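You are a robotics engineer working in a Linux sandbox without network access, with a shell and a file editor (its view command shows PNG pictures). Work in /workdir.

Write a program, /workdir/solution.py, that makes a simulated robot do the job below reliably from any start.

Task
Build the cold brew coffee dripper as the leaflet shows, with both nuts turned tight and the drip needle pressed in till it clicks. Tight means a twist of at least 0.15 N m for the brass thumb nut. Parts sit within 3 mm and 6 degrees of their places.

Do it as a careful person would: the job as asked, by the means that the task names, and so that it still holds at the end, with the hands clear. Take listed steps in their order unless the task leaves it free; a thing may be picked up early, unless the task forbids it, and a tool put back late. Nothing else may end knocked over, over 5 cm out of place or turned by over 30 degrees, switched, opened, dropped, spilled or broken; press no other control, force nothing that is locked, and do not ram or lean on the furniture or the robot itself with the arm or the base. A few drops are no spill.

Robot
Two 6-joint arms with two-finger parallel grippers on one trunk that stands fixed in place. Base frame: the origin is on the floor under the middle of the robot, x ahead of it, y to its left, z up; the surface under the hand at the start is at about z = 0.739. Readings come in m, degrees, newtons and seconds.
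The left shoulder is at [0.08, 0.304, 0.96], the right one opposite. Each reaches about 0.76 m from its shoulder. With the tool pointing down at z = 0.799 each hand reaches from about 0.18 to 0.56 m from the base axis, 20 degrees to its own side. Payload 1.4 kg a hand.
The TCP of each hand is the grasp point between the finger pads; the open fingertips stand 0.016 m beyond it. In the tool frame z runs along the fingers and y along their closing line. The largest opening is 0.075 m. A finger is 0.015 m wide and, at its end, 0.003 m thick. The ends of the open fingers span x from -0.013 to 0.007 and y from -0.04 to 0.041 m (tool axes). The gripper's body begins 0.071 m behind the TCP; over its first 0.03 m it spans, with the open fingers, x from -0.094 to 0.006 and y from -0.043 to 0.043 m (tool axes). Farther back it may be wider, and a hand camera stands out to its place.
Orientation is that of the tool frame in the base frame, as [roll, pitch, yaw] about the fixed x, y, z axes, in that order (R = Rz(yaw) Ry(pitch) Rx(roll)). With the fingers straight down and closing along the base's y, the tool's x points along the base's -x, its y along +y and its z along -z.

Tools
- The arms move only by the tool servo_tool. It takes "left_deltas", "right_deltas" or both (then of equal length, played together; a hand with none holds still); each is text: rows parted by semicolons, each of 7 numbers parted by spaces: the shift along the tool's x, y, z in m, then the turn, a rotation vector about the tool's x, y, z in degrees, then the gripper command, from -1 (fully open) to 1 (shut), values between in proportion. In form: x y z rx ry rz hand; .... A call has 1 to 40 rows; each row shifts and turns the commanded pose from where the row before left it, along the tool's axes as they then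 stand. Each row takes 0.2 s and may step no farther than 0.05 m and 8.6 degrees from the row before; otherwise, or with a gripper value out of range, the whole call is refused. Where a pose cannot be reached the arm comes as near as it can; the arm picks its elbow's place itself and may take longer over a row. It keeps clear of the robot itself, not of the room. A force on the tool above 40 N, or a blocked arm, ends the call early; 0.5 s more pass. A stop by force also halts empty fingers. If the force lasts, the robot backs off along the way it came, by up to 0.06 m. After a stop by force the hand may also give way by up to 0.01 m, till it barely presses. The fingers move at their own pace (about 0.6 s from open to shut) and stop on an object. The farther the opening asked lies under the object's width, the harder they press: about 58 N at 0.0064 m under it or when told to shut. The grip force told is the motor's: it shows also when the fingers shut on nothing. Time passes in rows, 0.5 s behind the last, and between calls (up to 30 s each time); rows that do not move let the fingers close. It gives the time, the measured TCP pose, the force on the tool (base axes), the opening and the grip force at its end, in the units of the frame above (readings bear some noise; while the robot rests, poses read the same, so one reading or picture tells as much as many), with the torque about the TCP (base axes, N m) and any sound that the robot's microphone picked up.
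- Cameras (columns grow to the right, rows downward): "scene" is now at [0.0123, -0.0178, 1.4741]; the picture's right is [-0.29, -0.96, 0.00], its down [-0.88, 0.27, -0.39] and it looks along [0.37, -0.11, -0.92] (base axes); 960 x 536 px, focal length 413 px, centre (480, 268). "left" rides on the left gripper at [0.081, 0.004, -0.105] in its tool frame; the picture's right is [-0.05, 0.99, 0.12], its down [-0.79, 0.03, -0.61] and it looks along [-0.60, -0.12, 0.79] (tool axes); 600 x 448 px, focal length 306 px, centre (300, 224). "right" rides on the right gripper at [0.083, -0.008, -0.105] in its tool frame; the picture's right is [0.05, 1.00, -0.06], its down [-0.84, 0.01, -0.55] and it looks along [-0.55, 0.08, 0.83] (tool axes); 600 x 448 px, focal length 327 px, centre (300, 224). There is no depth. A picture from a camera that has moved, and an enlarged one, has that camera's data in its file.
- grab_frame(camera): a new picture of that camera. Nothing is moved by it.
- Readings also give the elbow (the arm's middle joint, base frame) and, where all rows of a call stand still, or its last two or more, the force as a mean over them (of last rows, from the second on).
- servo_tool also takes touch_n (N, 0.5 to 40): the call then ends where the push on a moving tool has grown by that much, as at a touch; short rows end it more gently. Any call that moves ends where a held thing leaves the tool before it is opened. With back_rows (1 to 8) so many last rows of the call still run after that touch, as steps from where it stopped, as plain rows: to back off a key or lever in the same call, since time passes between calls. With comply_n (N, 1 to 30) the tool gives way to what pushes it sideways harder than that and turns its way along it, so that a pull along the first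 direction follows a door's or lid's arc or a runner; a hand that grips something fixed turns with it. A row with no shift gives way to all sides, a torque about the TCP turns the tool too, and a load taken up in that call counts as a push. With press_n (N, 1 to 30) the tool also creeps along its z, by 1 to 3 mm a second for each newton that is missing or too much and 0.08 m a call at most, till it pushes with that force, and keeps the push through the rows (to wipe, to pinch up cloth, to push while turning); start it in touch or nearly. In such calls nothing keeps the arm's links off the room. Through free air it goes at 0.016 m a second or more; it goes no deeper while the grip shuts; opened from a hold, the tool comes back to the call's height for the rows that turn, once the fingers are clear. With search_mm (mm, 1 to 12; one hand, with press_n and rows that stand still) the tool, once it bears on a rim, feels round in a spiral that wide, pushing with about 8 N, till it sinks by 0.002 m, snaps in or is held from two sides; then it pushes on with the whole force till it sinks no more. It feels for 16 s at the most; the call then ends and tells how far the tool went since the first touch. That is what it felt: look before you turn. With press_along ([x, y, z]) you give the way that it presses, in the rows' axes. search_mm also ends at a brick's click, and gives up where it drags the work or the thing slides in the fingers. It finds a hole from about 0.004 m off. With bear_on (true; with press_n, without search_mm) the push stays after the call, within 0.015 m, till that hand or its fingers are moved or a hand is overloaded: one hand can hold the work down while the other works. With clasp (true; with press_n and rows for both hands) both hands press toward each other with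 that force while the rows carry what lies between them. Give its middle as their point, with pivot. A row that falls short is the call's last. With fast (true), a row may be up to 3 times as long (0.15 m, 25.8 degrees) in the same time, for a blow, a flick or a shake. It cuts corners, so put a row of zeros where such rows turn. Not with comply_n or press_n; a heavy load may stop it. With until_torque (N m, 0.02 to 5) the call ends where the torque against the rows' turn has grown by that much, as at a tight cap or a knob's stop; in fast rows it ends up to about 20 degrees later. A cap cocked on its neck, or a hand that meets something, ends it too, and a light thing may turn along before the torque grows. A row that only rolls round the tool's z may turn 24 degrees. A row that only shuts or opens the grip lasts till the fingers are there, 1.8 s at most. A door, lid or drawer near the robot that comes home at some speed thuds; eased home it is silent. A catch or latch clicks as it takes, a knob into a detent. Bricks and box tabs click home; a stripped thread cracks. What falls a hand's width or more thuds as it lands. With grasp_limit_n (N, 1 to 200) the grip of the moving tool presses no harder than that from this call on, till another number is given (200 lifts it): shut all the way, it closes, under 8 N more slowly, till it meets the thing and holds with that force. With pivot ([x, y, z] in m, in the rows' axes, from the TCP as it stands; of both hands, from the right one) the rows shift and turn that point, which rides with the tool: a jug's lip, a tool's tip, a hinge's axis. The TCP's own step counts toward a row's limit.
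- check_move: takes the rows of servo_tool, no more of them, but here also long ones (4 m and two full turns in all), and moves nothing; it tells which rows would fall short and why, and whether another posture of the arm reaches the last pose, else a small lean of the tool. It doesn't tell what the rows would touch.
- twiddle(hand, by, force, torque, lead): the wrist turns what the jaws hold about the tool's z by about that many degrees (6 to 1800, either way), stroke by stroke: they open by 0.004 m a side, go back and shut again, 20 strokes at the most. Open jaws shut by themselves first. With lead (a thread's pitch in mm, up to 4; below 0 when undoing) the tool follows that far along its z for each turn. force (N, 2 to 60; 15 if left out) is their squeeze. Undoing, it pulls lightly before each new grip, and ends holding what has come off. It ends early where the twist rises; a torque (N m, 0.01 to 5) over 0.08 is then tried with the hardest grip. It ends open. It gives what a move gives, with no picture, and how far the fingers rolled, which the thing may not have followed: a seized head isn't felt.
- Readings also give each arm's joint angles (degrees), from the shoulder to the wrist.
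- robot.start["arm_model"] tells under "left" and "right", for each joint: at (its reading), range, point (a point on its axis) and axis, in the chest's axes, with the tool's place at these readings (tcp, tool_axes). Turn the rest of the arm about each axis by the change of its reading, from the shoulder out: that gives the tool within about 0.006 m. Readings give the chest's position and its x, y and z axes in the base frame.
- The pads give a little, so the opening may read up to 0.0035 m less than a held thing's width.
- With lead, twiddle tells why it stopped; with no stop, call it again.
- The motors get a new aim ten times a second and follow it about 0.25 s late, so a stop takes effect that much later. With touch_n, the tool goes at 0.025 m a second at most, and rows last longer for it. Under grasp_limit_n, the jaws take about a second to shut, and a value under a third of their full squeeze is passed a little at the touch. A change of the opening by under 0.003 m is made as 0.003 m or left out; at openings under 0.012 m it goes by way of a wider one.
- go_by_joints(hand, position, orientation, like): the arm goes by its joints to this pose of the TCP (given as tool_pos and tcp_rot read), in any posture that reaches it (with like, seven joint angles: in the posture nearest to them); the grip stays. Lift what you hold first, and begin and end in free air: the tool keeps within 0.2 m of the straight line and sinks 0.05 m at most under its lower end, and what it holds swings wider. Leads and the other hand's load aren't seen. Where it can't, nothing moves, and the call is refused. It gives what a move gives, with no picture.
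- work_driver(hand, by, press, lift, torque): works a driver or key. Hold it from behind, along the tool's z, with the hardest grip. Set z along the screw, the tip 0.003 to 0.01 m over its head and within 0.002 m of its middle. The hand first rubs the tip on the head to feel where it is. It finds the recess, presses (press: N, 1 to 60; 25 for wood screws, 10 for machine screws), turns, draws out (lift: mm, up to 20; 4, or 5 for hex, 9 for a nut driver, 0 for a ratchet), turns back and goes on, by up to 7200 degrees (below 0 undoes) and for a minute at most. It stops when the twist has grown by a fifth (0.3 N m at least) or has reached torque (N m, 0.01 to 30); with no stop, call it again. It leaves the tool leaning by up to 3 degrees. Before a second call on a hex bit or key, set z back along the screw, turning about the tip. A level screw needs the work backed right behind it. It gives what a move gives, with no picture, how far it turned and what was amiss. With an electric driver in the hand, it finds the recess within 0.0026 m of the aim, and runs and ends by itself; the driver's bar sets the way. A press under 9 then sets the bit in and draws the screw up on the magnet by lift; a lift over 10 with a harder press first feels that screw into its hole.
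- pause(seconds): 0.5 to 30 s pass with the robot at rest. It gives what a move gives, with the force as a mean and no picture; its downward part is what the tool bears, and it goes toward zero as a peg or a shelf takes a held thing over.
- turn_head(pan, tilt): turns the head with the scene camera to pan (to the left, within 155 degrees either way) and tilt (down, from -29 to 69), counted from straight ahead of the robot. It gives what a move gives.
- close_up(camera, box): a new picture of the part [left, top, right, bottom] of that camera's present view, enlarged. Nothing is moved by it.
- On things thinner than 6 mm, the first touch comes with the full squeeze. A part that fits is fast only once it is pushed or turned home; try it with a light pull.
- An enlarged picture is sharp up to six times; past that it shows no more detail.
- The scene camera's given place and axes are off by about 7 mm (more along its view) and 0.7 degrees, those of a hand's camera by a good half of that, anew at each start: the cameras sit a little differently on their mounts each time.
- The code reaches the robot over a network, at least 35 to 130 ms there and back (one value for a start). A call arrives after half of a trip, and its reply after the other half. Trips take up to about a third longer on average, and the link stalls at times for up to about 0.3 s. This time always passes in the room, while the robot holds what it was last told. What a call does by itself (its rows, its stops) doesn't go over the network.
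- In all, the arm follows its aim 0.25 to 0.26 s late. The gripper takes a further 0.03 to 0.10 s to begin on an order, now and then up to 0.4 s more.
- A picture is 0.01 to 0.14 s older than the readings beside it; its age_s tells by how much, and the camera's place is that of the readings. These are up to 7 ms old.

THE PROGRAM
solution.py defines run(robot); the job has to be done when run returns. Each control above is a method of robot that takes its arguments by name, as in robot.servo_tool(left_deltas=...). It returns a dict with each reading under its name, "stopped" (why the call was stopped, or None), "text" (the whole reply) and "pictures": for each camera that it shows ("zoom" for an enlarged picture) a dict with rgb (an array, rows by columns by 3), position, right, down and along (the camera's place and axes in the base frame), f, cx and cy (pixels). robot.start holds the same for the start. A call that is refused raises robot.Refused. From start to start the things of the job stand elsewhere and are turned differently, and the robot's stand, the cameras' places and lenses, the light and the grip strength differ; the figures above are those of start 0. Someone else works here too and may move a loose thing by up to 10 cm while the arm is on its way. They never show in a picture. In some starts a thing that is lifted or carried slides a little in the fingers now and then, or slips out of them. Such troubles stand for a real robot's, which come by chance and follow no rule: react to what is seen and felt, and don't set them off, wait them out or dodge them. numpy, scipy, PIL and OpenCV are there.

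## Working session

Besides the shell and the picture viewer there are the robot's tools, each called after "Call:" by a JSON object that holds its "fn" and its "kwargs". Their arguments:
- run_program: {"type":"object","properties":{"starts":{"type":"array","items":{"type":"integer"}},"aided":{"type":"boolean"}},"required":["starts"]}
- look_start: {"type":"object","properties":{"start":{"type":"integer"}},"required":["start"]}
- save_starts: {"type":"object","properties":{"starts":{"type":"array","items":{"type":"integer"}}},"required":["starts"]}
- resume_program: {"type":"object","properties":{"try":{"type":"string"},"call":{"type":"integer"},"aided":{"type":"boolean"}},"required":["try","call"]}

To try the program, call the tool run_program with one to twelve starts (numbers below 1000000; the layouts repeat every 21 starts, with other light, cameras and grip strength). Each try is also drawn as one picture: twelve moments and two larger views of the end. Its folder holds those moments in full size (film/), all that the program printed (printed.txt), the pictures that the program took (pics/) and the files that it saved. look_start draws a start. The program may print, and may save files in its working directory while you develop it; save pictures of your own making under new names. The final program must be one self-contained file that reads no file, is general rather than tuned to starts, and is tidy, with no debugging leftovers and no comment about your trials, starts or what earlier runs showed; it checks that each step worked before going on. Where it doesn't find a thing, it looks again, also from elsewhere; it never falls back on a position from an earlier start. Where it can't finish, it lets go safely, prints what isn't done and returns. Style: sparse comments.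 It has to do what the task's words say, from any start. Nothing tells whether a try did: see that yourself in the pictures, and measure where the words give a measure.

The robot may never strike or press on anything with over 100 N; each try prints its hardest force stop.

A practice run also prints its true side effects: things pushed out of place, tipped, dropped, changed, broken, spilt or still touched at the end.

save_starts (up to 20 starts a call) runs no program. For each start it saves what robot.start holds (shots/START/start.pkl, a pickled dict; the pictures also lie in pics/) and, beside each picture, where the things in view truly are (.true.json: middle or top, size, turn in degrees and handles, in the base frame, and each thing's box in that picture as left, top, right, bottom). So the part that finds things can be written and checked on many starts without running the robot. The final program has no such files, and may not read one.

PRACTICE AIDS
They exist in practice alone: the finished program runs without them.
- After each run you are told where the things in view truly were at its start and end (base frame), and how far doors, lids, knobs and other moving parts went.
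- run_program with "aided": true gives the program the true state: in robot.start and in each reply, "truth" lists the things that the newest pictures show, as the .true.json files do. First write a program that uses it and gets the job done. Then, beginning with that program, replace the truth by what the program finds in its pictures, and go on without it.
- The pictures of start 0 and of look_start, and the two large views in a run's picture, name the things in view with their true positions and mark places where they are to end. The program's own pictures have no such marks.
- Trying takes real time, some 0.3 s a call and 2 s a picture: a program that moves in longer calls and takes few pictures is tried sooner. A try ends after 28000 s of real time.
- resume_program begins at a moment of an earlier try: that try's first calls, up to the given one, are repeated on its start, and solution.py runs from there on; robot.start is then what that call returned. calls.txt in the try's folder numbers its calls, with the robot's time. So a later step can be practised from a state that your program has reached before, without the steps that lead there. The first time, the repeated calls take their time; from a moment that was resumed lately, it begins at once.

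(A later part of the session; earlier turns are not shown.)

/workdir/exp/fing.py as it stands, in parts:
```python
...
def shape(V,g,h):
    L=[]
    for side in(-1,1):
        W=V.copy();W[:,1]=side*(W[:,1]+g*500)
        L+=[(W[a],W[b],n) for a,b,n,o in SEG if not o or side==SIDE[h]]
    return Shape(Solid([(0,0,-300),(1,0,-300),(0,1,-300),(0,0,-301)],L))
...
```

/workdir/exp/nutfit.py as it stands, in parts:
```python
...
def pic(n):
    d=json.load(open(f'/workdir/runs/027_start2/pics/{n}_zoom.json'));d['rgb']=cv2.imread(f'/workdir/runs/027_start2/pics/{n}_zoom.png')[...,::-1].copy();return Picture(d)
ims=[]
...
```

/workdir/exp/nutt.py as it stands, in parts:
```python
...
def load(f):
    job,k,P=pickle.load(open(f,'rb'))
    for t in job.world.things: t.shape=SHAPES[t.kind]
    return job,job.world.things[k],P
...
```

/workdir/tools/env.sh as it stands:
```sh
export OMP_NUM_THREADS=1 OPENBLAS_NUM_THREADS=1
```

Call:
{"fn": "run_program", "kwargs": {"starts": [579,580,581,582,583,584,585,586,587,588,589,590]}}

```text
start 579: the program ran to its end; ended at 1092 s after 636 calls; force stops 0; side effects: none; picture: runs/060_start579/film.png
truly, at the start (base frame, m): dripper base middle [0.305, 0.124, 0.751], turned -169.0 degrees; long post middle [0.605, 0.34, 0.823], turned -14.0 degrees; short post middle [0.6, 0.294, 0.803], turned -175.0 degrees; long post middle [0.609, 0.386, 0.823], turned 90.0 degrees; short post middle [0.595, 0.247, 0.803], turned 74.0 degrees; dripper shelf middle [0.442, -0.051, 0.758], turned -40.0 degrees; dripper shelf middle [0.439, -0.148, 0.758], turned -41.0 degrees; cork cup middle [0.482, 0.298, 0.754], turned 90.0 degrees; coffee beaker middle [0.522, 0.135, 0.781], turned 47.0 degrees; beaker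 funnel middle [0.398, 0.414, 0.75], turned 151.0 degrees; amber grounds glass middle [0.781, 0.349, 0.77], turned 148.0 degrees; steel filter middle [0.397, 0.293, 0.763], turned 22.0 degrees; shower dish middle [0.596, 0.556, 0.747], turned -139.0 degrees; blue water flask middle [0.309, -0.314, 0.777], turned -28.0 degrees; flask lid middle [0.559, -0.297, 0.746], turned 169.0 degrees; brass thumb nut middle [0.496, -0.245, 0.746], turned -70.0 degrees
truly, at the end (base frame, m): dripper base middle [0.305, 0.124, 0.751], turned -169.0 degrees; long post middle [0.234, 0.11, 0.83], turned -81.0 degrees; short post middle [0.234, 0.11, 0.941], turned 97.0 degrees; long post middle [0.377, 0.138, 0.83], turned 9.0 degrees; dripper shelf middle [0.305, 0.124, 0.971], turned 11.0 degrees; dripper shelf middle [0.305, 0.124, 0.89], turned 11.0 degrees; cork cup middle [0.306, 0.123, 0.766], turned 53.0 degrees; coffee beaker middle [0.305, 0.123, 0.797], turned 31.0 degrees; beaker funnel middle [0.305, 0.124, 0.844], turned 97.0 degrees; amber grounds glass middle [0.305, 0.124, 0.899], turned -5.0 degrees; steel filter middle [0.305, 0.123, 0.896], turned -14.0 degrees; shower dish middle [0.306, 0.124, 0.934], turned 158.0 degrees; blue water flask middle [0.306, 0.124, 0.993], turned -25.0 degrees; flask lid middle [0.306, 0.125, 1.034], turned -132.0 degrees; brass thumb nut middle [0.234, 0.11, 0.984], turned -87.0 degrees; brass thumb nut middle [0.377, 0.138, 0.984], turned -132.0 degrees
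The dripper is built.

start 580: the program ran to its end; ended at 1267 s after 761 calls; force stops 0; side effects: none; picture: runs/060_start580/film.png
truly, at the start (base frame, m): dripper base middle [0.343, 0.011, 0.754], turned -166.0 degrees; long post middle [0.594, 0.275, 0.822], turned 70.0 degrees; short post middle [0.578, 0.234, 0.803], turned -100.0 degrees; long post middle [0.609, 0.316, 0.822], turned -102.0 degrees; short post middle [0.563, 0.193, 0.803], turned -107.0 degrees; dripper shelf middle [0.498, -0.173, 0.762], turned 18.0 degrees; dripper shelf middle [0.513, -0.275, 0.76], turned 0.0 degrees; cork cup middle [0.411, -0.341, 0.757], turned 167.0 degrees; coffee beaker middle [0.492, 0.483, 0.783], turned 6.0 degrees; beaker funnel middle [0.355, 0.3, 0.753], turned 179.0 degrees; amber grounds glass middle [0.689, 0.436, 0.772], turned 39.0 degrees; steel filter middle [0.314, 0.209, 0.766], turned 77.0 degrees; shower dish middle [0.64, -0.038, 0.75], turned 69.0 degrees; blue water flask middle [0.786, 0.307, 0.779], turned -76.0 degrees; flask lid middle [0.484, 0.39, 0.75], turned -108.0 degrees; brass thumb nut middle [0.537, 0.106, 0.75], turned -44.0 degrees
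truly, at the end (base frame, m): dripper base middle [0.343, 0.011, 0.754], turned -166.0 degrees; long post middle [0.275, -0.006, 0.828], turned 13.0 degrees; short post middle [0.276, -0.006, 0.933], turned -170.0 degrees; short post middle [0.409, 0.027, 0.933], turned -170.0 degrees; dripper shelf middle [0.343, 0.011, 0.885], turned 14.0 degrees; dripper shelf middle [0.342, 0.011, 0.962], turned 14.0 degrees; cork cup middle [0.342, 0.012, 0.769], turned -151.0 degrees; coffee beaker middle [0.343, 0.012, 0.798], turned -59.0 degrees; beaker funnel middle [0.342, 0.012, 0.842], turned 133.0 degrees; amber grounds glass middle [0.343, 0.01, 0.893], turned -17.0 degrees; steel filter middle [0.343, 0.01, 0.891], turned 68.0 degrees; shower dish middle [0.344, 0.009, 0.926], turned 96.0 degrees; blue water flask middle [0.786, 0.307, 0.779], turned -76.0 degrees; flask lid middle [0.484, 0.39, 0.75], turned -108.0 degrees; brass thumb nut middle [0.409, 0.027, 0.974], turned -163.0 degrees; brass thumb nut middle [0.276, -0.006, 0.974], turned 123.0 degrees
Stopped, as the nut isn't between the fingers. Not done: nut, flask, needle, lid

start 581: the program ran to its end; ended at 965 s after 392 calls; force stops 0; side effects: none; picture: runs/060_start581/film.png
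truly, at the start (base frame, m): dripper base middle [0.251, 0.052, 0.75], turned 41.0 degrees; long post middle [0.57, 0.303, 0.822], turned 64.0 degrees; short post middle [0.553, 0.259, 0.802], turned -14.0 degrees; long post middle [0.587, 0.347, 0.822], turned 165.0 degrees; short post middle [0.537, 0.215, 0.802], turned 69.0 degrees; dripper shelf middle [0.459, -0.161, 0.751], turned -4.0 degrees; dripper shelf middle [0.47, -0.243, 0.757], turned -5.0 degrees; cork cup middle [0.289, 0.242, 0.753], turned -169.0 degrees; coffee beaker middle [0.771, 0.388, 0.78], turned -89.0 degrees; beaker funnel middle [0.475, 0.49, 0.749], turned -15.0 degrees; amber grounds glass middle [0.282, 0.389, 0.769], turned -111.0 degrees; steel filter middle [0.478, 0.313, 0.762], turned -23.0 degrees; shower dish middle [0.456, 0.123, 0.746], turned -169.0 degrees; blue water flask middle [0.293, -0.239, 0.776], turned -40.0 degrees; flask lid middle [0.401, -0.423, 0.745], turned 77.0 degrees; brass thumb nut middle [0.228, -0.177, 0.745], turned -85.0 degrees
truly, at the end (base frame, m): dripper base middle [0.251, 0.052, 0.75], turned 41.0 degrees; long post middle [0.57, 0.303, 0.822], turned 64.0 degrees; short post middle [0.553, 0.259, 0.802], turned -14.0 degrees; long post middle [0.587, 0.347, 0.822], turned 165.0 degrees; short post middle [0.537, 0.215, 0.802], turned 69.0 degrees; dripper shelf middle [0.459, -0.161, 0.751], turned -4.0 degrees; dripper shelf middle [0.47, -0.243, 0.757], turned -5.0 degrees; cork cup middle [0.251, 0.053, 0.765], turned 153.0 degrees; coffee beaker middle [0.771, 0.403, 0.78], turned -86.0 degrees; beaker funnel middle [0.475, 0.49, 0.749], turned -15.0 degrees; amber grounds glass middle [0.282, 0.389, 0.769], turned -111.0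 degrees; steel filter middle [0.478, 0.313, 0.762], turned -23.0 degrees; shower dish middle [0.456, 0.123, 0.746], turned -169.0 degrees; blue water flask middle [0.293, -0.239, 0.776], turned -40.0 degrees; flask lid middle [0.401, -0.423, 0.745], turned 77.0 degrees; brass thumb nut middle [0.228, -0.177, 0.745], turned -85.0 degrees
Stopped, as the beaker is out of reach. Not done: beaker, funnel, long, long, shelf, amber, filter, dish, short, short, shelf, nut, nut, flask, needle, lid

start 582: the program ran to its end; ended at 929 s after 595 calls; force stops 0; side effects: none; picture: runs/060_start582/film.png
truly, at the start (base frame, m): dripper base middle [0.307, 0.097, 0.759], turned -180.0 degrees; long post middle [0.526, 0.343, 0.829], turned 159.0 degrees; short post middle [0.504, 0.303, 0.809], turned 70.0 degrees; long post middle [0.549, 0.383, 0.829], turned 60.0 degrees; short post middle [0.481, 0.263, 0.809], turned -130.0 degrees; dripper shelf middle [0.462, -0.08, 0.767], turned -3.0 degrees; dripper shelf middle [0.422, -0.194, 0.767], turned -37.0 degrees; cork cup middle [0.421, 0.333, 0.762], turned 70.0 degrees; coffee beaker middle [0.59, -0.096, 0.788], turned 93.0 degrees; beaker funnel middle [0.36, 0.447, 0.757], turned 144.0 degrees; amber grounds glass middle [0.223, 0.262, 0.777], turned -14.0 degrees; steel filter middle [0.604, 0.123, 0.771], turned 125.0 degrees; shower dish middle [0.671, 0.376, 0.755], turned 97.0 degrees; blue water flask middle [0.476, 0.609, 0.784], turned 161.0 degrees; flask lid middle [0.565, -0.338, 0.754], turned -107.0 degrees; brass thumb nut middle [0.325, -0.161, 0.754], turned 125.0 degrees
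truly, at the end (base frame, m): dripper base middle [0.307, 0.097, 0.759], turned -180.0 degrees; long post middle [0.378, 0.097, 0.836], turned 178.0 degrees; short post middle [0.235, 0.097, 0.944], turned -94.0 degrees; long post middle [0.236, 0.097, 0.836], turned -92.0 degrees; short post middle [0.379, 0.098, 0.944], turned -94.0 degrees; dripper shelf middle [0.307, 0.097, 0.895], turned 0.0 degrees; dripper shelf middle [0.307, 0.097, 0.974], turned 0.0 degrees; cork cup middle [0.307, 0.097, 0.774], turned -35.0 degrees; coffee beaker middle [0.306, 0.097, 0.804], turned 130.0 degrees; beaker funnel middle [0.306, 0.097, 0.85], turned 78.0 degrees; amber grounds glass middle [0.306, 0.097, 0.903], turned -53.0 degrees; steel filter middle [0.307, 0.097, 0.901], turned 102.0 degrees; shower dish middle [0.306, 0.097, 0.937], turned 51.0 degrees; blue water flask middle [0.307, 0.097, 0.996], turned 84.0 degrees; flask lid middle [0.307, 0.097, 1.036], turned -44.0 degrees; brass thumb nut middle [0.235, 0.097, 0.987], turned 153.0 degrees
The dripper is built.

start 583: the program ran to its end; ended at 1127 s after 684 calls; force stops 0; side effects: none; picture: runs/060_start583/film.png
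truly, at the start (base frame, m): dripper base middle [0.405, -0.024, 0.748], turned 155.0 degrees; long post middle [0.609, 0.183, 0.82], turned -73.0 degrees; short post middle [0.62, 0.137, 0.8], turned 92.0 degrees; long post middle [0.598, 0.229, 0.82], turned 98.0 degrees; short post middle [0.63, 0.092, 0.8], turned 3.0 degrees; dripper shelf middle [0.548, -0.179, 0.757], turned -32.0 degrees; dripper shelf middle [0.529, -0.289, 0.757], turned 158.0 degrees; cork cup middle [0.781, 0.274, 0.751], turned 63.0 degrees; coffee beaker middle [0.342, 0.188, 0.778], turned 29.0 degrees; beaker funnel middle [0.605, -0.054, 0.747], turned -137.0 degrees; amber grounds glass middle [0.468, 0.299, 0.767], turned -154.0 degrees; steel filter middle [0.34, -0.151, 0.76], turned 123.0 degrees; shower dish middle [0.415, -0.38, 0.744], turned -81.0 degrees; blue water flask middle [0.291, 0.306, 0.774], turned 162.0 degrees; flask lid middle [0.486, 0.2, 0.743], turned -138.0 degrees; brass thumb nut middle [0.286, -0.33, 0.743], turned -97.0 degrees
truly, at the end (base frame, m): dripper base middle [0.405, -0.024, 0.748], turned 155.0 degrees; long post middle [0.339, 0.008, 0.827], turned -119.0 degrees; short post middle [0.471, -0.055, 0.939], turned 61.0 degrees; long post middle [0.471, -0.055, 0.827], turned 64.0 degrees; short post middle [0.339, 0.008, 0.939], turned -30.0 degrees; dripper shelf middle [0.405, -0.024, 0.969], turned -25.0 degrees; dripper shelf middle [0.405, -0.024, 0.888], turned 155.0 degrees; cork cup middle [0.405, -0.025, 0.763], turned -104.0 degrees; coffee beaker middle [0.405, -0.025, 0.794], turned 12.0 degrees; beaker funnel middle [0.401, -0.026, 0.847], turned -125.0 degrees; amber grounds glass middle [0.405, -0.023, 0.896], turned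 163.0 degrees; steel filter middle [0.405, -0.024, 0.894], turned 133.0 degrees; shower dish middle [0.405, -0.023, 0.931], turned -31.0 degrees; blue water flask middle [0.404, -0.024, 0.991], turned 178.0 degrees; flask lid middle [0.405, -0.025, 1.032], turned -168.0 degrees; brass thumb nut middle [0.471, -0.055, 0.982], turned -80.0 degrees
The dripper is built.

start 584: the program ran to its end; ended at 1056 s after 671 calls; force stops 0; side effects: none; picture: runs/060_start584/film.png
truly, at the start (base frame, m): dripper base middle [0.481, 0.106, 0.757], turned -176.0 degrees; long post middle [0.62, 0.362, 0.831], turned -10.0 degrees; short post middle [0.612, 0.314, 0.811], turned 70.0 degrees; long post middle [0.628, 0.409, 0.831], turned -16.0 degrees; short post middle [0.604, 0.266, 0.811], turned 1.0 degrees; dripper shelf middle [0.513, -0.041, 0.765], turned -33.0 degrees; dripper shelf middle [0.494, -0.165, 0.765], turned 155.0 degrees; cork cup middle [0.427, 0.544, 0.76], turned 6.0 degrees; coffee beaker middle [0.473, 0.381, 0.788], turned 84.0 degrees; beaker funnel middle [0.259, 0.313, 0.756], turned -35.0 degrees; amber grounds glass middle [0.39, 0.276, 0.777], turned -33.0 degrees; steel filter middle [0.639, -0.135, 0.77], turned -180.0 degrees; shower dish middle [0.319, 0.18, 0.753], turned -148.0 degrees; blue water flask middle [0.294, 0.502, 0.784], turned 144.0 degrees; flask lid middle [0.336, -0.137, 0.752], turned -153.0 degrees; brass thumb nut middle [0.408, -0.221, 0.752], turned -86.0 degrees
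truly, at the end (base frame, m): dripper base middle [0.48, 0.106, 0.757], turned -176.0 degrees; long post middle [0.405, 0.101, 0.839], turned 2.0 degrees; short post middle [0.556, 0.112, 0.954], turned 90.0 degrees; long post middle [0.556, 0.111, 0.839], turned 2.0 degrees; short post middle [0.404, 0.101, 0.954], turned 0.0 degrees; dripper shelf middle [0.48, 0.106, 0.986], turned 4.0 degrees; dripper shelf middle [0.48, 0.106, 0.901], turned -176.0 degrees; cork cup middle [0.48, 0.106, 0.773], turned -53.0 degrees; coffee beaker middle [0.48, 0.107, 0.805], turned 51.0 degrees; beaker funnel middle [0.479, 0.107, 0.853], turned -139.0 degrees; amber grounds glass middle [0.48, 0.106, 0.91], turned -53.0 degrees; steel filter middle [0.48, 0.106, 0.908], turned -151.0 degrees; shower dish middle [0.479, 0.107, 0.947], turned -128.0 degrees; blue water flask middle [0.48, 0.106, 1.008], turned 100.0 degrees; flask lid middle [0.48, 0.105, 1.051], turned -121.0 degrees; brass thumb nut middle [0.404, 0.101, 1.0], turned 169.0 degrees
The dripper is built.

start 585: the program ran to its end; ended at 1281 s after 756 calls; force stops 0; side effects: none; picture: runs/060_start585/film.png
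truly, at the start (base frame, m): dripper base middle [0.533, 0.1, 0.755], turned -7.0 degrees; long post middle [0.593, 0.295, 0.821], turned 102.0 degrees; short post middle [0.596, 0.252, 0.802], turned 100.0 degrees; long post middle [0.59, 0.338, 0.821], turned 94.0 degrees; short post middle [0.599, 0.209, 0.802], turned -168.0 degrees; dripper shelf middle [0.457, -0.135, 0.763], turned -53.0 degrees; dripper shelf middle [0.372, -0.211, 0.763], turned 148.0 degrees; cork cup middle [0.356, 0.345, 0.757], turned 102.0 degrees; coffee beaker middle [0.501, 0.517, 0.782], turned 110.0 degrees; beaker funnel middle [0.282, -0.271, 0.753], turned -11.0 degrees; amber grounds glass middle [0.646, 0.458, 0.772], turned -5.0 degrees; steel filter middle [0.479, 0.37, 0.766], turned -120.0 degrees; shower dish middle [0.228, 0.134, 0.751], turned 17.0 degrees; blue water flask middle [0.529, -0.032, 0.778], turned 56.0 degrees; flask lid middle [0.572, -0.359, 0.75], turned -148.0 degrees; brass thumb nut middle [0.244, -0.051, 0.75], turned 58.0 degrees
truly, at the end (base frame, m): dripper base middle [0.533, 0.1, 0.755], turned -7.0 degrees; long post middle [0.6, 0.092, 0.827], turned 82.0 degrees; short post middle [0.6, 0.092, 0.93], turned 79.0 degrees; long post middle [0.466, 0.109, 0.827], turned 80.0 degrees; short post middle [0.466, 0.109, 0.93], turned 168.0 degrees; dripper shelf middle [0.533, 0.1, 0.883], turned -7.0 degrees; dripper shelf middle [0.533, 0.1, 0.958], turned 173.0 degrees; cork cup middle [0.534, 0.1, 0.769], turned 57.0 degrees; coffee beaker middle [0.534, 0.099, 0.797], turned 60.0 degrees; beaker funnel middle [0.535, 0.098, 0.84], turned 33.0 degrees; amber grounds glass middle [0.533, 0.101, 0.891], turned -44.0 degrees; steel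 filter middle [0.532, 0.101, 0.888], turned -154.0 degrees; shower dish middle [0.532, 0.101, 0.923], turned 83.0 degrees; blue water flask middle [0.533, 0.101, 0.978], turned 67.0 degrees; flask lid middle [0.533, 0.101, 1.016], turned -76.0 degrees; brass thumb nut middle [0.466, 0.109, 0.97], turned 71.0 degrees
The dripper is built.

start 586: the program ran to its end; ended at 1098 s after 643 calls; force stops 0; side effects: none; picture: runs/060_start586/film.png
truly, at the start (base frame, m): dripper base middle [0.438, 0.12, 0.761], turned -100.0 degrees; long post middle [0.597, 0.384, 0.827], turned -3.0 degrees; short post middle [0.585, 0.348, 0.809], turned -88.0 degrees; long post middle [0.593, 0.427, 0.827], turned 104.0 degrees; short post middle [0.605, 0.299, 0.809], turned -95.0 degrees; dripper shelf middle [0.52, -0.058, 0.771], turned -17.0 degrees; dripper shelf middle [0.492, -0.158, 0.771], turned -158.0 degrees; cork cup middle [0.32, 0.188, 0.764], turned 74.0 degrees; coffee beaker middle [0.237, 0.333, 0.789], turned -140.0 degrees; beaker funnel middle [0.473, 0.268, 0.76], turned -87.0 degrees; amber grounds glass middle [0.377, -0.287, 0.779], turned -120.0 degrees; steel filter middle [0.632, 0.177, 0.772], turned -162.0 degrees; shower dish middle [0.303, 0.51, 0.758], turned 114.0 degrees; blue water flask middle [0.399, 0.448, 0.785], turned -12.0 degrees; flask lid middle [0.644, -0.07, 0.757], turned -18.0 degrees; brass thumb nut middle [0.578, 0.082, 0.757], turned 127.0 degrees
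truly, at the end (base frame, m): dripper base middle [0.438, 0.12, 0.761], turned -100.0 degrees; long post middle [0.449, 0.187, 0.834], turned -12.0 degrees; short post middle [0.427, 0.055, 0.936], turned -104.0 degrees; long post middle [0.427, 0.055, 0.834], turned 79.0 degrees; short post middle [0.449, 0.187, 0.936], turned -104.0 degrees; dripper shelf middle [0.438, 0.121, 0.963], turned -100.0 degrees; dripper shelf middle [0.438, 0.121, 0.889], turned -100.0 degrees; cork cup middle [0.438, 0.121, 0.775], turned 71.0 degrees; coffee beaker middle [0.437, 0.121, 0.804], turned -131.0 degrees; beaker funnel middle [0.436, 0.12, 0.847], turned -108.0 degrees; amber grounds glass middle [0.438, 0.12, 0.897], turned -75.0 degrees; steel filter middle [0.438, 0.12, 0.895], turned -146.0 degrees; shower dish middle [0.437, 0.12, 0.929], turned 32.0 degrees; blue water flask middle [0.437, 0.121, 0.983], turned -61.0 degrees; flask lid middle [0.438, 0.121, 1.021], turned -21.0 degrees; brass thumb nut middle [0.449, 0.187, 0.976], turned 96.0 degrees
The dripper is built.

start 587: the program ran to its end; ended at 1302 s after 736 calls; force stops 0; side effects: none; picture: runs/060_start587/film.png
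truly, at the start (base frame, m): dripper base middle [0.556, 0.071, 0.749], turned 104.0 degrees; long post middle [0.427, 0.317, 0.816], turned -81.0 degrees; short post middle [0.428, 0.273, 0.797], turned -10.0 degrees; long post middle [0.427, 0.36, 0.816], turned 90.0 degrees; short post middle [0.444, 0.225, 0.797], turned -94.0 degrees; dripper shelf middle [0.515, -0.138, 0.758], turned -42.0 degrees; dripper shelf middle [0.471, -0.264, 0.758], turned -38.0 degrees; cork cup middle [0.288, 0.517, 0.751], turned 50.0 degrees; coffee beaker middle [0.512, 0.518, 0.777], turned -84.0 degrees; beaker funnel middle [0.643, -0.267, 0.747], turned -166.0 degrees; amber grounds glass middle [0.25, 0.332, 0.766], turned 180.0 degrees; steel filter middle [0.375, -0.134, 0.76], turned -44.0 degrees; shower dish middle [0.558, -0.362, 0.745], turned 98.0 degrees; blue water flask middle [0.213, 0.132, 0.773], turned -68.0 degrees; flask lid middle [0.66, 0.471, 0.744], turned 19.0 degrees; brass thumb nut middle [0.277, 0.382, 0.744], turned -129.0 degrees
truly, at the end (base frame, m): dripper base middle [0.556, 0.071, 0.749], turned 104.0 degrees; long post middle [0.572, 0.004, 0.823], turned -78.0 degrees; short post middle [0.539, 0.137, 0.927], turned 9.0 degrees; long post middle [0.539, 0.137, 0.823], turned 101.0 degrees; short post middle [0.572, 0.004, 0.927], turned -170.0 degrees; dripper shelf middle [0.556, 0.071, 0.879], turned -76.0 degrees; dripper shelf middle [0.556, 0.071, 0.956], turned -76.0 degrees; cork cup middle [0.556, 0.07, 0.763], turned 11.0 degrees; coffee beaker middle [0.556, 0.07, 0.792], turned -135.0 degrees; beaker funnel middle [0.556, 0.07, 0.836], turned -134.0 degrees; amber grounds glass middle [0.556, 0.071, 0.887], turned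 97.0 degrees; steel filter middle [0.556, 0.07, 0.885], turned -16.0 degrees; shower dish middle [0.556, 0.07, 0.92], turned 157.0 degrees; blue water flask middle [0.556, 0.071, 0.976], turned -177.0 degrees; flask lid middle [0.556, 0.071, 1.015], turned -22.0 degrees; brass thumb nut middle [0.539, 0.137, 0.968], turned 107.0 degrees
The dripper is built.

start 588: the program ran to its end; ended at 1018 s after 615 calls; force stops 0; side effects: none; picture: runs/060_start588/film.png
truly, at the start (base frame, m): dripper base middle [0.34, -0.094, 0.751], turned 158.0 degrees; long post middle [0.594, 0.16, 0.817], turned 37.0 degrees; short post middle [0.621, 0.126, 0.799], turned -153.0 degrees; long post middle [0.568, 0.194, 0.817], turned 132.0 degrees; short post middle [0.647, 0.091, 0.799], turned -153.0 degrees; dripper shelf middle [0.404, -0.267, 0.759], turned 22.0 degrees; dripper shelf middle [0.417, -0.369, 0.759], turned 7.0 degrees; cork cup middle [0.363, 0.232, 0.754], turned 92.0 degrees; coffee beaker middle [0.513, -0.195, 0.778], turned -154.0 degrees; beaker funnel middle [0.596, -0.047, 0.749], turned 152.0 degrees; amber grounds glass middle [0.333, 0.144, 0.768], turned -126.0 degrees; steel filter middle [0.245, -0.319, 0.762], turned -57.0 degrees; shower dish middle [0.278, -0.606, 0.747], turned -30.0 degrees; blue water flask middle [0.511, -0.013, 0.775], turned -23.0 degrees; flask lid middle [0.289, 0.312, 0.746], turned 169.0 degrees; brass thumb nut middle [0.389, -0.533, 0.746], turned 91.0 degrees
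truly, at the end (base frame, m): dripper base middle [0.34, -0.094, 0.751], turned 158.0 degrees; long post middle [0.278, -0.069, 0.823], turned 66.0 degrees; long post middle [0.403, -0.12, 0.823], turned 156.0 degrees; short post middle [0.278, -0.069, 0.926], turned -117.0 degrees; dripper shelf middle [0.34, -0.094, 0.954], turned -22.0 degrees; dripper shelf middle [0.34, -0.094, 0.879], turned -22.0 degrees; cork cup middle [0.341, -0.094, 0.765], turned 64.0 degrees; coffee beaker middle [0.341, -0.094, 0.793], turned -131.0 degrees; beaker funnel middle [0.341, -0.094, 0.836], turned -167.0 degrees; amber grounds glass middle [0.341, -0.094, 0.887], turned -149.0 degrees; steel filter middle [0.341, -0.094, 0.885], turned -45.0 degrees; shower dish middle [0.341, -0.094, 0.919], turned 61.0 degrees; blue water flask middle [0.341, -0.095, 0.974], turned -44.0 degrees; flask lid middle [0.342, -0.095, 1.012], turned 137.0 degrees; brass thumb nut middle [0.403, -0.119, 0.966], turned -50.0 degrees; brass thumb nut middle [0.278, -0.069, 0.966], turned 61.0 degrees
The dripper is built.

start 589: the program ran to its end; ended at 1160 s after 684 calls; force stops 0; side effects: none; picture: runs/060_start589/film.png
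truly, at the start (base frame, m): dripper base middle [0.463, 0.078, 0.753], turned 164.0 degrees; long post middle [0.596, 0.345, 0.829], turned -78.0 degrees; short post middle [0.612, 0.298, 0.808], turned 109.0 degrees; long post middle [0.581, 0.392, 0.829], turned 108.0 degrees; short post middle [0.628, 0.251, 0.808], turned 115.0 degrees; dripper shelf middle [0.505, -0.082, 0.76], turned -150.0 degrees; dripper shelf middle [0.519, -0.203, 0.76], turned 10.0 degrees; cork cup middle [0.269, 0.161, 0.756], turned -71.0 degrees; coffee beaker middle [0.305, 0.465, 0.785], turned -115.0 degrees; beaker funnel middle [0.712, 0.317, 0.751], turned 13.0 degrees; amber grounds glass middle [0.495, -0.337, 0.773], turned -175.0 degrees; steel filter middle [0.454, 0.473, 0.766], turned 118.0 degrees; shower dish middle [0.468, 0.352, 0.748], turned 116.0 degrees; flask lid middle [0.367, -0.221, 0.747], turned 78.0 degrees; brass thumb nut middle [0.668, -0.08, 0.747], turned -7.0 degrees; brass thumb nut middle [0.517, -0.282, 0.747], turned 118.0 degrees
truly, at the end (base frame, m): dripper base middle [0.463, 0.078, 0.753], turned 164.0 degrees; long post middle [0.388, 0.1, 0.836], turned -109.0 degrees; short post middle [0.537, 0.056, 0.954], turned 70.0 degrees; long post middle [0.537, 0.057, 0.836], turned 73.0 degrees; short post middle [0.388, 0.1, 0.954], turned 70.0 degrees; dripper shelf middle [0.463, 0.078, 0.9], turned 164.0 degrees; dripper shelf middle [0.462, 0.078, 0.987], turned -16.0 degrees; cork cup middle [0.463, 0.078, 0.769], turned -36.0 degrees; coffee beaker middle [0.463, 0.078, 0.802], turned -177.0 degrees; beaker funnel middle [0.464, 0.078, 0.851], turned -34.0 degrees; amber grounds glass middle [0.463, 0.078, 0.91], turned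 -126.0 degrees; steel filter middle [0.462, 0.078, 0.907], turned 66.0 degrees; shower dish middle [0.462, 0.079, 0.947], turned 80.0 degrees; blue water flask middle [0.463, 0.078, 1.01], turned 98.0 degrees; flask lid middle [0.463, 0.077, 1.053], turned 109.0 degrees; brass thumb nut middle [0.388, 0.1, 1.001], turned -31.0 degrees
The dripper is built.

start 590: the program ran to its end; ended at 1030 s after 610 calls; force stops 0; side effects: none; picture: runs/060_start590/film.png
truly, at the start (base frame, m): dripper base middle [0.36, 0.052, 0.757], turned -87.0 degrees; long post middle [0.605, 0.218, 0.829], turned 86.0 degrees; short post middle [0.608, 0.171, 0.809], turned -4.0 degrees; long post middle [0.601, 0.265, 0.829], turned -90.0 degrees; short post middle [0.612, 0.124, 0.809], turned 6.0 degrees; dripper shelf middle [0.358, -0.154, 0.766], turned -166.0 degrees; dripper shelf middle [0.379, -0.271, 0.766], turned -161.0 degrees; cork cup middle [0.558, -0.26, 0.76], turned -155.0 degrees; coffee beaker middle [0.438, 0.294, 0.787], turned 84.0 degrees; beaker funnel middle [0.558, -0.421, 0.755], turned -98.0 degrees; amber grounds glass middle [0.333, 0.206, 0.776], turned -107.0 degrees; steel filter middle [0.551, 0.413, 0.769], turned -80.0 degrees; shower dish middle [0.537, 0.046, 0.753], turned 113.0 degrees; blue water flask middle [0.516, -0.147, 0.783], turned -97.0 degrees; flask lid middle [0.327, 0.409, 0.752], turned -162.0 degrees; brass thumb nut middle [0.407, -0.47, 0.752], turned -122.0 degrees
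truly, at the end (base frame, m): dripper base middle [0.36, 0.052, 0.757], turned -87.0 degrees; long post middle [0.357, 0.125, 0.836], turned 89.0 degrees; short post middle [0.363, -0.022, 0.948], turned -92.0 degrees; long post middle [0.363, -0.022, 0.836], turned -179.0 degrees; short post middle [0.357, 0.125, 0.948], turned -2.0 degrees; dripper shelf middle [0.36, 0.052, 0.978], turned -87.0 degrees; dripper shelf middle [0.36, 0.052, 0.897], turned -88.0 degrees; cork cup middle [0.36, 0.052, 0.772], turned -111.0 degrees; coffee beaker middle [0.361, 0.052, 0.803], turned 46.0 degrees; beaker funnel middle [0.361, 0.052, 0.85], turned -35.0 degrees; amber grounds glass middle [0.36, 0.051, 0.905], turned 158.0 degrees; steel filter middle [0.36, 0.05, 0.903], turned -136.0 degrees; shower dish middle [0.36, 0.05, 0.941], turned 114.0 degrees; blue water flask middle [0.36, 0.052, 1.0], turned -66.0 degrees; flask lid middle [0.359, 0.052, 1.042], turned 107.0 degrees; brass thumb nut middle [0.363, -0.022, 0.992], turned -143.0 degrees
The dripper is built.
```

```bash
cd /workdir && cmp solution.py exp/clean_060.py; for s in 580 581 583; do ls runs/060_start$s/pics | wc -l; done; head -3 runs/060_start581/calls.txt | cut -c1-200; awk '{print $1,$2,$4}' runs/060_start581/calls.txt | sed -n 45,150p | paste - - - - - - | cut -c1-170; cat tools/track.py
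```

```text
592
448
510
1 3.1 s servo_tool
2 7.7 s servo_tool
3 8.8 s turn_head
45 88.3 servo_tool	46 89.6 servo_tool	47 91.2 servo_tool	48 92.6 servo_tool	49 92.6 close_up	50 92.7 close_up
51 99.8 pause	52 100.5 go_by_joints	53 101.3 go_by_joints	54 105.6 servo_tool	55 105.7 grab_frame	56 105.7 close_up
57 105.8 close_up	58 105.9 close_up	59 105.9 close_up	60 106.0 close_up	61 106.0 close_up	62 113.9 servo_tool
63 114.0 grab_frame	64 117.7 servo_tool	65 117.7 grab_frame	66 121.2 servo_tool	67 121.3 grab_frame	68 126.2 servo_tool
69 126.3 close_up	70 150.3 pause	71 151.0 go_by_joints	72 151.8 go_by_joints	73 151.8 grab_frame	74 151.9 close_up
75 152.0 close_up	76 152.0 close_up	77 152.1 close_up	78 152.2 close_up	79 152.2 close_up	80 160.0 servo_tool
81 160.0 grab_frame	82 164.2 servo_tool	83 164.2 grab_frame	84 167.7 servo_tool	85 167.7 grab_frame	86 170.9 servo_tool
87 171.0 grab_frame	88 175.2 servo_tool	89 175.2 close_up	90 199.1 pause	91 199.8 go_by_joints	92 200.6 go_by_joints
93 200.7 grab_frame	94 200.7 close_up	95 200.8 close_up	96 200.8 close_up	97 200.9 close_up	98 201.0 close_up
99 201.0 close_up	100 208.3 servo_tool	101 208.4 grab_frame	102 213.3 servo_tool	103 213.4 grab_frame	104 218.2 servo_tool
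105 218.3 grab_frame	106 223.0 servo_tool	107 223.0 grab_frame	108 228.2 servo_tool	109 228.2 close_up	110 262.4 servo_tool
111 262.5 close_up	112 262.5 close_up	113 264.1 pause	114 264.9 go_by_joints	115 265.7 go_by_joints	116 272.1 servo_tool
117 272.1 grab_frame	118 272.2 close_up	119 272.2 close_up	120 272.3 close_up	121 272.4 close_up	122 272.4 close_up
123 272.5 close_up	124 273.8 close_up	125 307.6 servo_tool	126 307.6 close_up	127 307.6 close_up	128 313.6 servo_tool
129 315.2 servo_tool	130 321.3 servo_tool	131 321.4 grab_frame	132 321.4 close_up	133 321.5 close_up	134 321.6 close_up
135 321.6 close_up	136 321.7 close_up	137 321.7 close_up	138 330.3 servo_tool	139 330.4 grab_frame	140 334.5 servo_tool
141 334.6 grab_frame	142 339.6 servo_tool	143 339.6 grab_frame	144 342.6 servo_tool	145 342.6 grab_frame	146 346.1 servo_tool
147 372.2 pause	148 373.0 go_by_joints	149 373.8 go_by_joints	150 373.8 grab_frame		
"""track.py run x y z half first last [step]: the same spot in all scene pictures"""
import sys,glob,json,cv2,numpy as np
d=sys.argv[1];p=np.array(sys.argv[2:5],float);half=float(sys.argv[5]);a,b=int(sys.argv[6]),int(sys.argv[7]);ims=[];S=int(__import__("os").environ.get("S",220));W=1540//S
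for f in sorted(glob.glob(d+'/pics/*_zoom.json')):
    n=int(f.split('/')[-1].split('_')[0]);j=json.load(open(f))
    if not a<=n<=b or j['position'][2]<1.4: continue
    v=np.array([j['right'],j['down'],j['along']])@(p-j['position']);u=v[:2]/v[2]*j['f']+(j['cx'],j['cy']);r=half/v[2]*j['f']
    if not(0<u[0]<960 and 0<u[1]<536): continue
    k=S/2/r;im=cv2.warpAffine(cv2.imread(f[:-4]+'png'),np.array([[k,0,S/2-k*u[0]],[0,k,S/2-k*u[1]]]),(S,S),flags=cv2.INTER_CUBIC)
    im=(255*(im/255.)**.7).astype(np.uint8);cv2.putText(im,str(n),(3,16),0,.55,(0,255,255),2);ims.append(im)
ims=ims[::int(sys.argv[8]) if len(sys.argv)>8 else 1];print(len(ims))
while len(ims)%W: ims.append(ims[0]*0)
cv2.imwrite('/workdir/pics/m.png',np.vstack([np.hstack(ims[k:k+W]) for k in range(0,len(ims),W)]))
```

View /workdir/runs/060_start581/film.png

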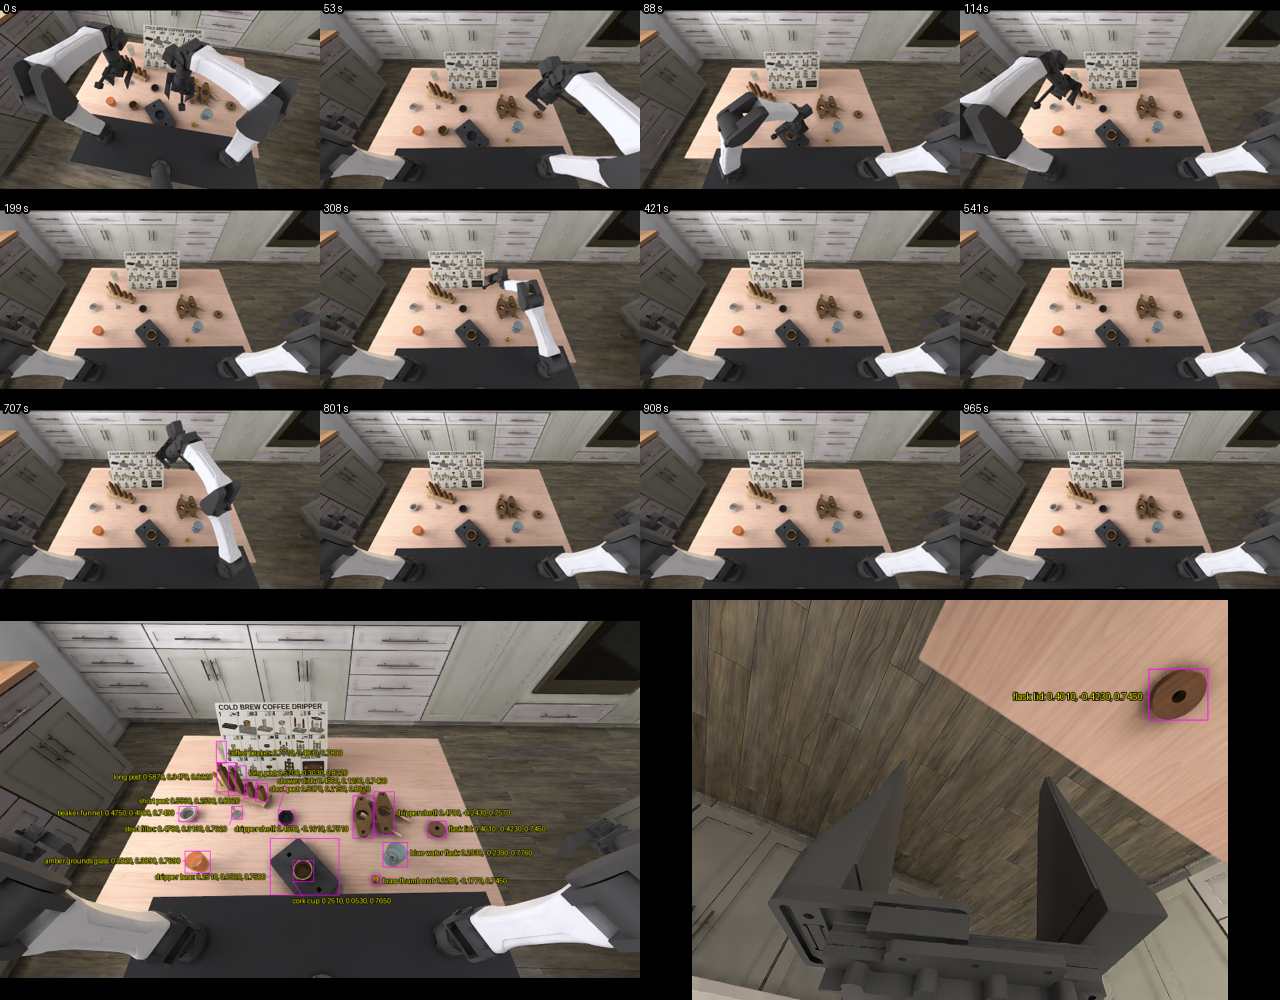

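```bash
cd /workdir && . tools/env.sh && S=192 python tools/track.py runs/060_start583 0.404 -0.025 0.845 0.05 40 510 5
```

```text
14
```

View /workdir/pics/m.png

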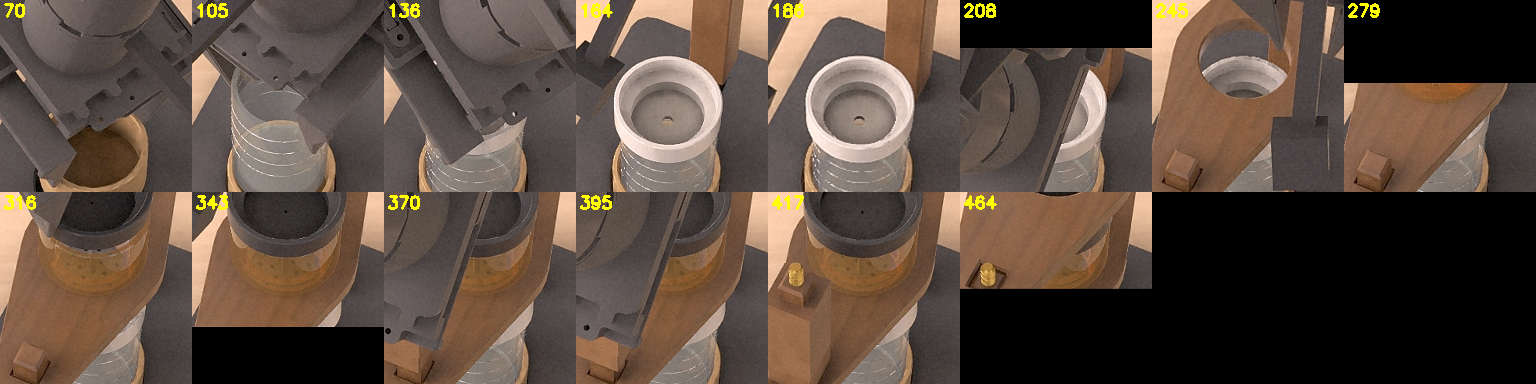

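```bash
cd /workdir && awk '{printf "%s %s %s|", $1,$2,substr($4,1,2); if (NR%12==0) print ""}' runs/060_start580/calls.txt | sed -n 28,46p
```

```text
325 487.3 se|326 487.4 cl|327 487.6 cl|328 488.7 se|329 491.4 se|330 493.4 se|331 494.4 se|332 495.8 se|333 500.7 se|334 500.9 cl|335 501.0 cl|336 502.7 se|
337 504.8 se|338 504.9 cl|339 505.0 cl|340 507.6 se|341 507.8 cl|342 507.9 cl|343 510.1 se|344 511.7 se|345 513.3 se|346 514.5 se|347 516.2 se|348 517.6 se|
349 517.7 cl|350 525.5 se|351 525.6 cl|352 525.7 cl|353 526.9 se|354 529.3 se|355 530.4 se|356 531.8 se|357 538.1 se|358 538.2 cl|359 538.4 cl|360 540.3 se|
361 542.3 se|362 542.4 cl|363 542.6 cl|364 544.8 se|365 546.0 se|366 547.9 se|367 549.3 se|368 549.4 cl|369 549.5 cl|370 555.0 se|371 555.1 cl|372 557.6 se|
373 561.4 se|374 565.0 se|375 569.1 se|376 572.7 se|377 576.7 se|378 580.4 se|379 584.8 se|380 588.4 se|381 592.6 se|382 596.2 se|383 600.5 se|384 604.1 se|
385 608.3 se|386 611.9 se|387 613.0 pa|388 613.1 cl|389 618.0 se|390 621.6 se|391 622.7 pa|392 622.8 cl|393 627.5 se|394 631.1 se|395 635.4 se|396 639.0 se|
397 647.0 se|398 647.8 go|399 648.6 go|400 649.9 se|401 650.9 se|402 652.0 se|403 653.0 se|404 654.0 se|405 655.0 se|406 656.0 se|407 657.0 se|408 658.1 se|
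409 659.1 se|410 660.1 se|411 661.1 se|412 662.2 se|413 663.2 se|414 664.2 se|415 665.2 se|416 666.4 se|417 666.5 gr|418 666.6 cl|419 668.5 se|420 669.7 se|
421 669.8 gr|422 669.9 cl|423 671.8 se|424 673.0 se|425 673.1 gr|426 673.2 cl|427 675.3 se|428 676.5 se|429 676.6 cl|430 676.7 cl|431 684.5 se|432 689.5 se|
433 689.6 cl|434 689.8 cl|435 690.9 se|436 693.4 se|437 695.4 se|438 696.4 se|439 697.9 se|440 702.6 se|441 702.7 cl|442 702.8 cl|443 704.6 se|444 706.7 se|
445 706.8 cl|446 706.9 cl|447 709.7 se|448 709.8 cl|449 709.9 cl|450 712.0 se|451 713.2 se|452 714.8 se|453 716.2 se|454 716.3 cl|455 716.5 cl|456 721.2 se|
457 721.3 cl|458 721.4 cl|459 723.9 se|460 726.9 se|461 730.3 se|462 734.7 se|463 737.9 se|464 742.4 se|465 745.6 se|466 750.1 se|467 753.3 se|468 757.8 se|
469 761.0 se|470 765.4 se|471 768.6 se|472 773.1 se|473 776.3 se|474 780.5 se|475 783.7 se|476 788.3 se|477 791.6 se|478 796.0 se|479 799.3 se|480 800.5 pa|
481 800.6 cl|482 800.7 cl|483 805.8 se|484 809.0 se|485 810.1 pa|486 810.2 cl|487 810.3 cl|488 815.1 se|489 818.4 se|490 822.9 se|491 826.2 se|492 832.6 se|
493 835.9 se|494 843.5 se|495 846.9 se|496 853.5 se|497 854.4 go|498 855.2 go|499 856.0 se|500 857.8 se|501 859.0 se|502 859.1 cl|503 861.1 pa|504 861.9 go|
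505 862.7 go|506 867.7 se|507 867.9 gr|508 868.0 cl|509 868.1 cl|510 868.2 cl|511 868.4 cl|512 868.5 cl|513 868.6 cl|514 869.6 cl|515 875.0 se|516 875.1 cl|
517 875.2 cl|518 876.5 se|519 878.9 se|520 880.0 se|521 882.8 se|522 884.4 se|523 886.1 se|524 886.2 cl|525 886.3 cl|526 893.0 se|527 899.0 se|528 899.1 cl|
529 899.2 cl|530 901.7 se|531 909.8 se|532 910.6 go|533 911.5 go|534 912.3 se|535 913.9 se|536 915.2 se|537 915.3 cl|538 915.5 cl|539 917.5 pa|540 918.3 go|
541 919.1 go|542 924.7 se|543 924.8 gr|544 925.0 cl|545 925.1 cl|546 925.2 cl|547 925.3 cl|548 925.5 cl|549 925.6 cl|550 933.0 se|551 933.1 cl|552 933.2 cl|
```

```bash
cd /workdir && . tools/env.sh && cat > tools/track2.py <<'EOF'
"""track2.py run x y z half first last [step]: the same spot in all pictures of all cameras"""
import sys,glob,json,cv2,numpy as np
d=sys.argv[1];p=np.array(sys.argv[2:5],float);half=float(sys.argv[5]);a,b=int(sys.argv[6]),int(sys.argv[7]);ims=[];S=int(__import__("os").environ.get("S",220));W=1540//S
only=__import__("os").environ.get("ONLY","")
for f in sorted(glob.glob(d+'/pics/*.json')):
    if 'true' in f: continue
    n=int(f.split('/')[-1].split('_')[0]);j=json.load(open(f))
    if not a<=n<=b or only=='hand' and j['position'][2]>1.4 or only=='scene' and j['position'][2]<1.4: continue
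    v=np.array([j['right'],j['down'],j['along']])@(p-j['position']);u=v[:2]/v[2]*j['f']+(j['cx'],j['cy']);r=half/v[2]*j['f']
    im=cv2.imread(f[:-4]+'png')
    if not(v[2]>0 and 0<u[0]<im.shape[1] and 0<u[1]<im.shape[0]): continue
    k=S/2/r;im=cv2.warpAffine(im,np.array([[k,0,S/2-k*u[0]],[0,k,S/2-k*u[1]]]),(S,S),flags=cv2.INTER_CUBIC)
    im=(255*(im/255.)**.7).astype(np.uint8);cv2.putText(im,str(n),(3,16),0,.55,(0,255,255),2);ims.append(im)
ims=ims[::int(sys.argv[8]) if len(sys.argv)>8 else 1];print(len(ims))
while len(ims)%W: ims.append(ims[0]*0)
cv2.imwrite('/workdir/pics/m.png',np.vstack([np.hstack(ims[k:k+W]) for k in range(0,len(ims),W)]))
EOF
ls runs/060_start583/pics/*.png | sed 's/.*\///' | sort -n | tail -3; ls runs/060_start580/pics/*.png | sed 's/.*\///' | sort -n | tail -150 | sed 's/_zoom.png//' | tr '\n' ' '; S=192 python tools/track2.py runs/060_start583 0.404 -0.025 0.845 0.06 470 999 1
```

```text
727_zoom.png
735_zoom.png
736_zoom.png
389 391 392 398 399 402 403 409 410 412 431 435 461_right.png 462 465_right.png 466 469_right.png 470 473 474 478 479 486 487 490 491 493 494 499 500 503 504 528 529 534 535 551 556_scene.png 557 558 559 560 561 562 563 565 566 573 574 577 578 587 588 593_scene.png 594 595 596 597 598 599 601 602 610 615_scene.png 616 617 618 619 620 621 622 624 625 632 633 636 637 645 651_scene.png 652 653 654 655 656 657 658 660 661 669 670 673 674 682 688_scene.png 689 690 691 692 693 694 695 697 698 705 706 709 710 718 719 724_scene.png 725 726 727 728 729 730 732 733 741 746_scene.png 747 748 749 750 751 752 753 755 756 763 764 767 768 776 781_scene.png 782 783 784 785 786 787 788 790 791 798 799 802 803 811 812 37
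```

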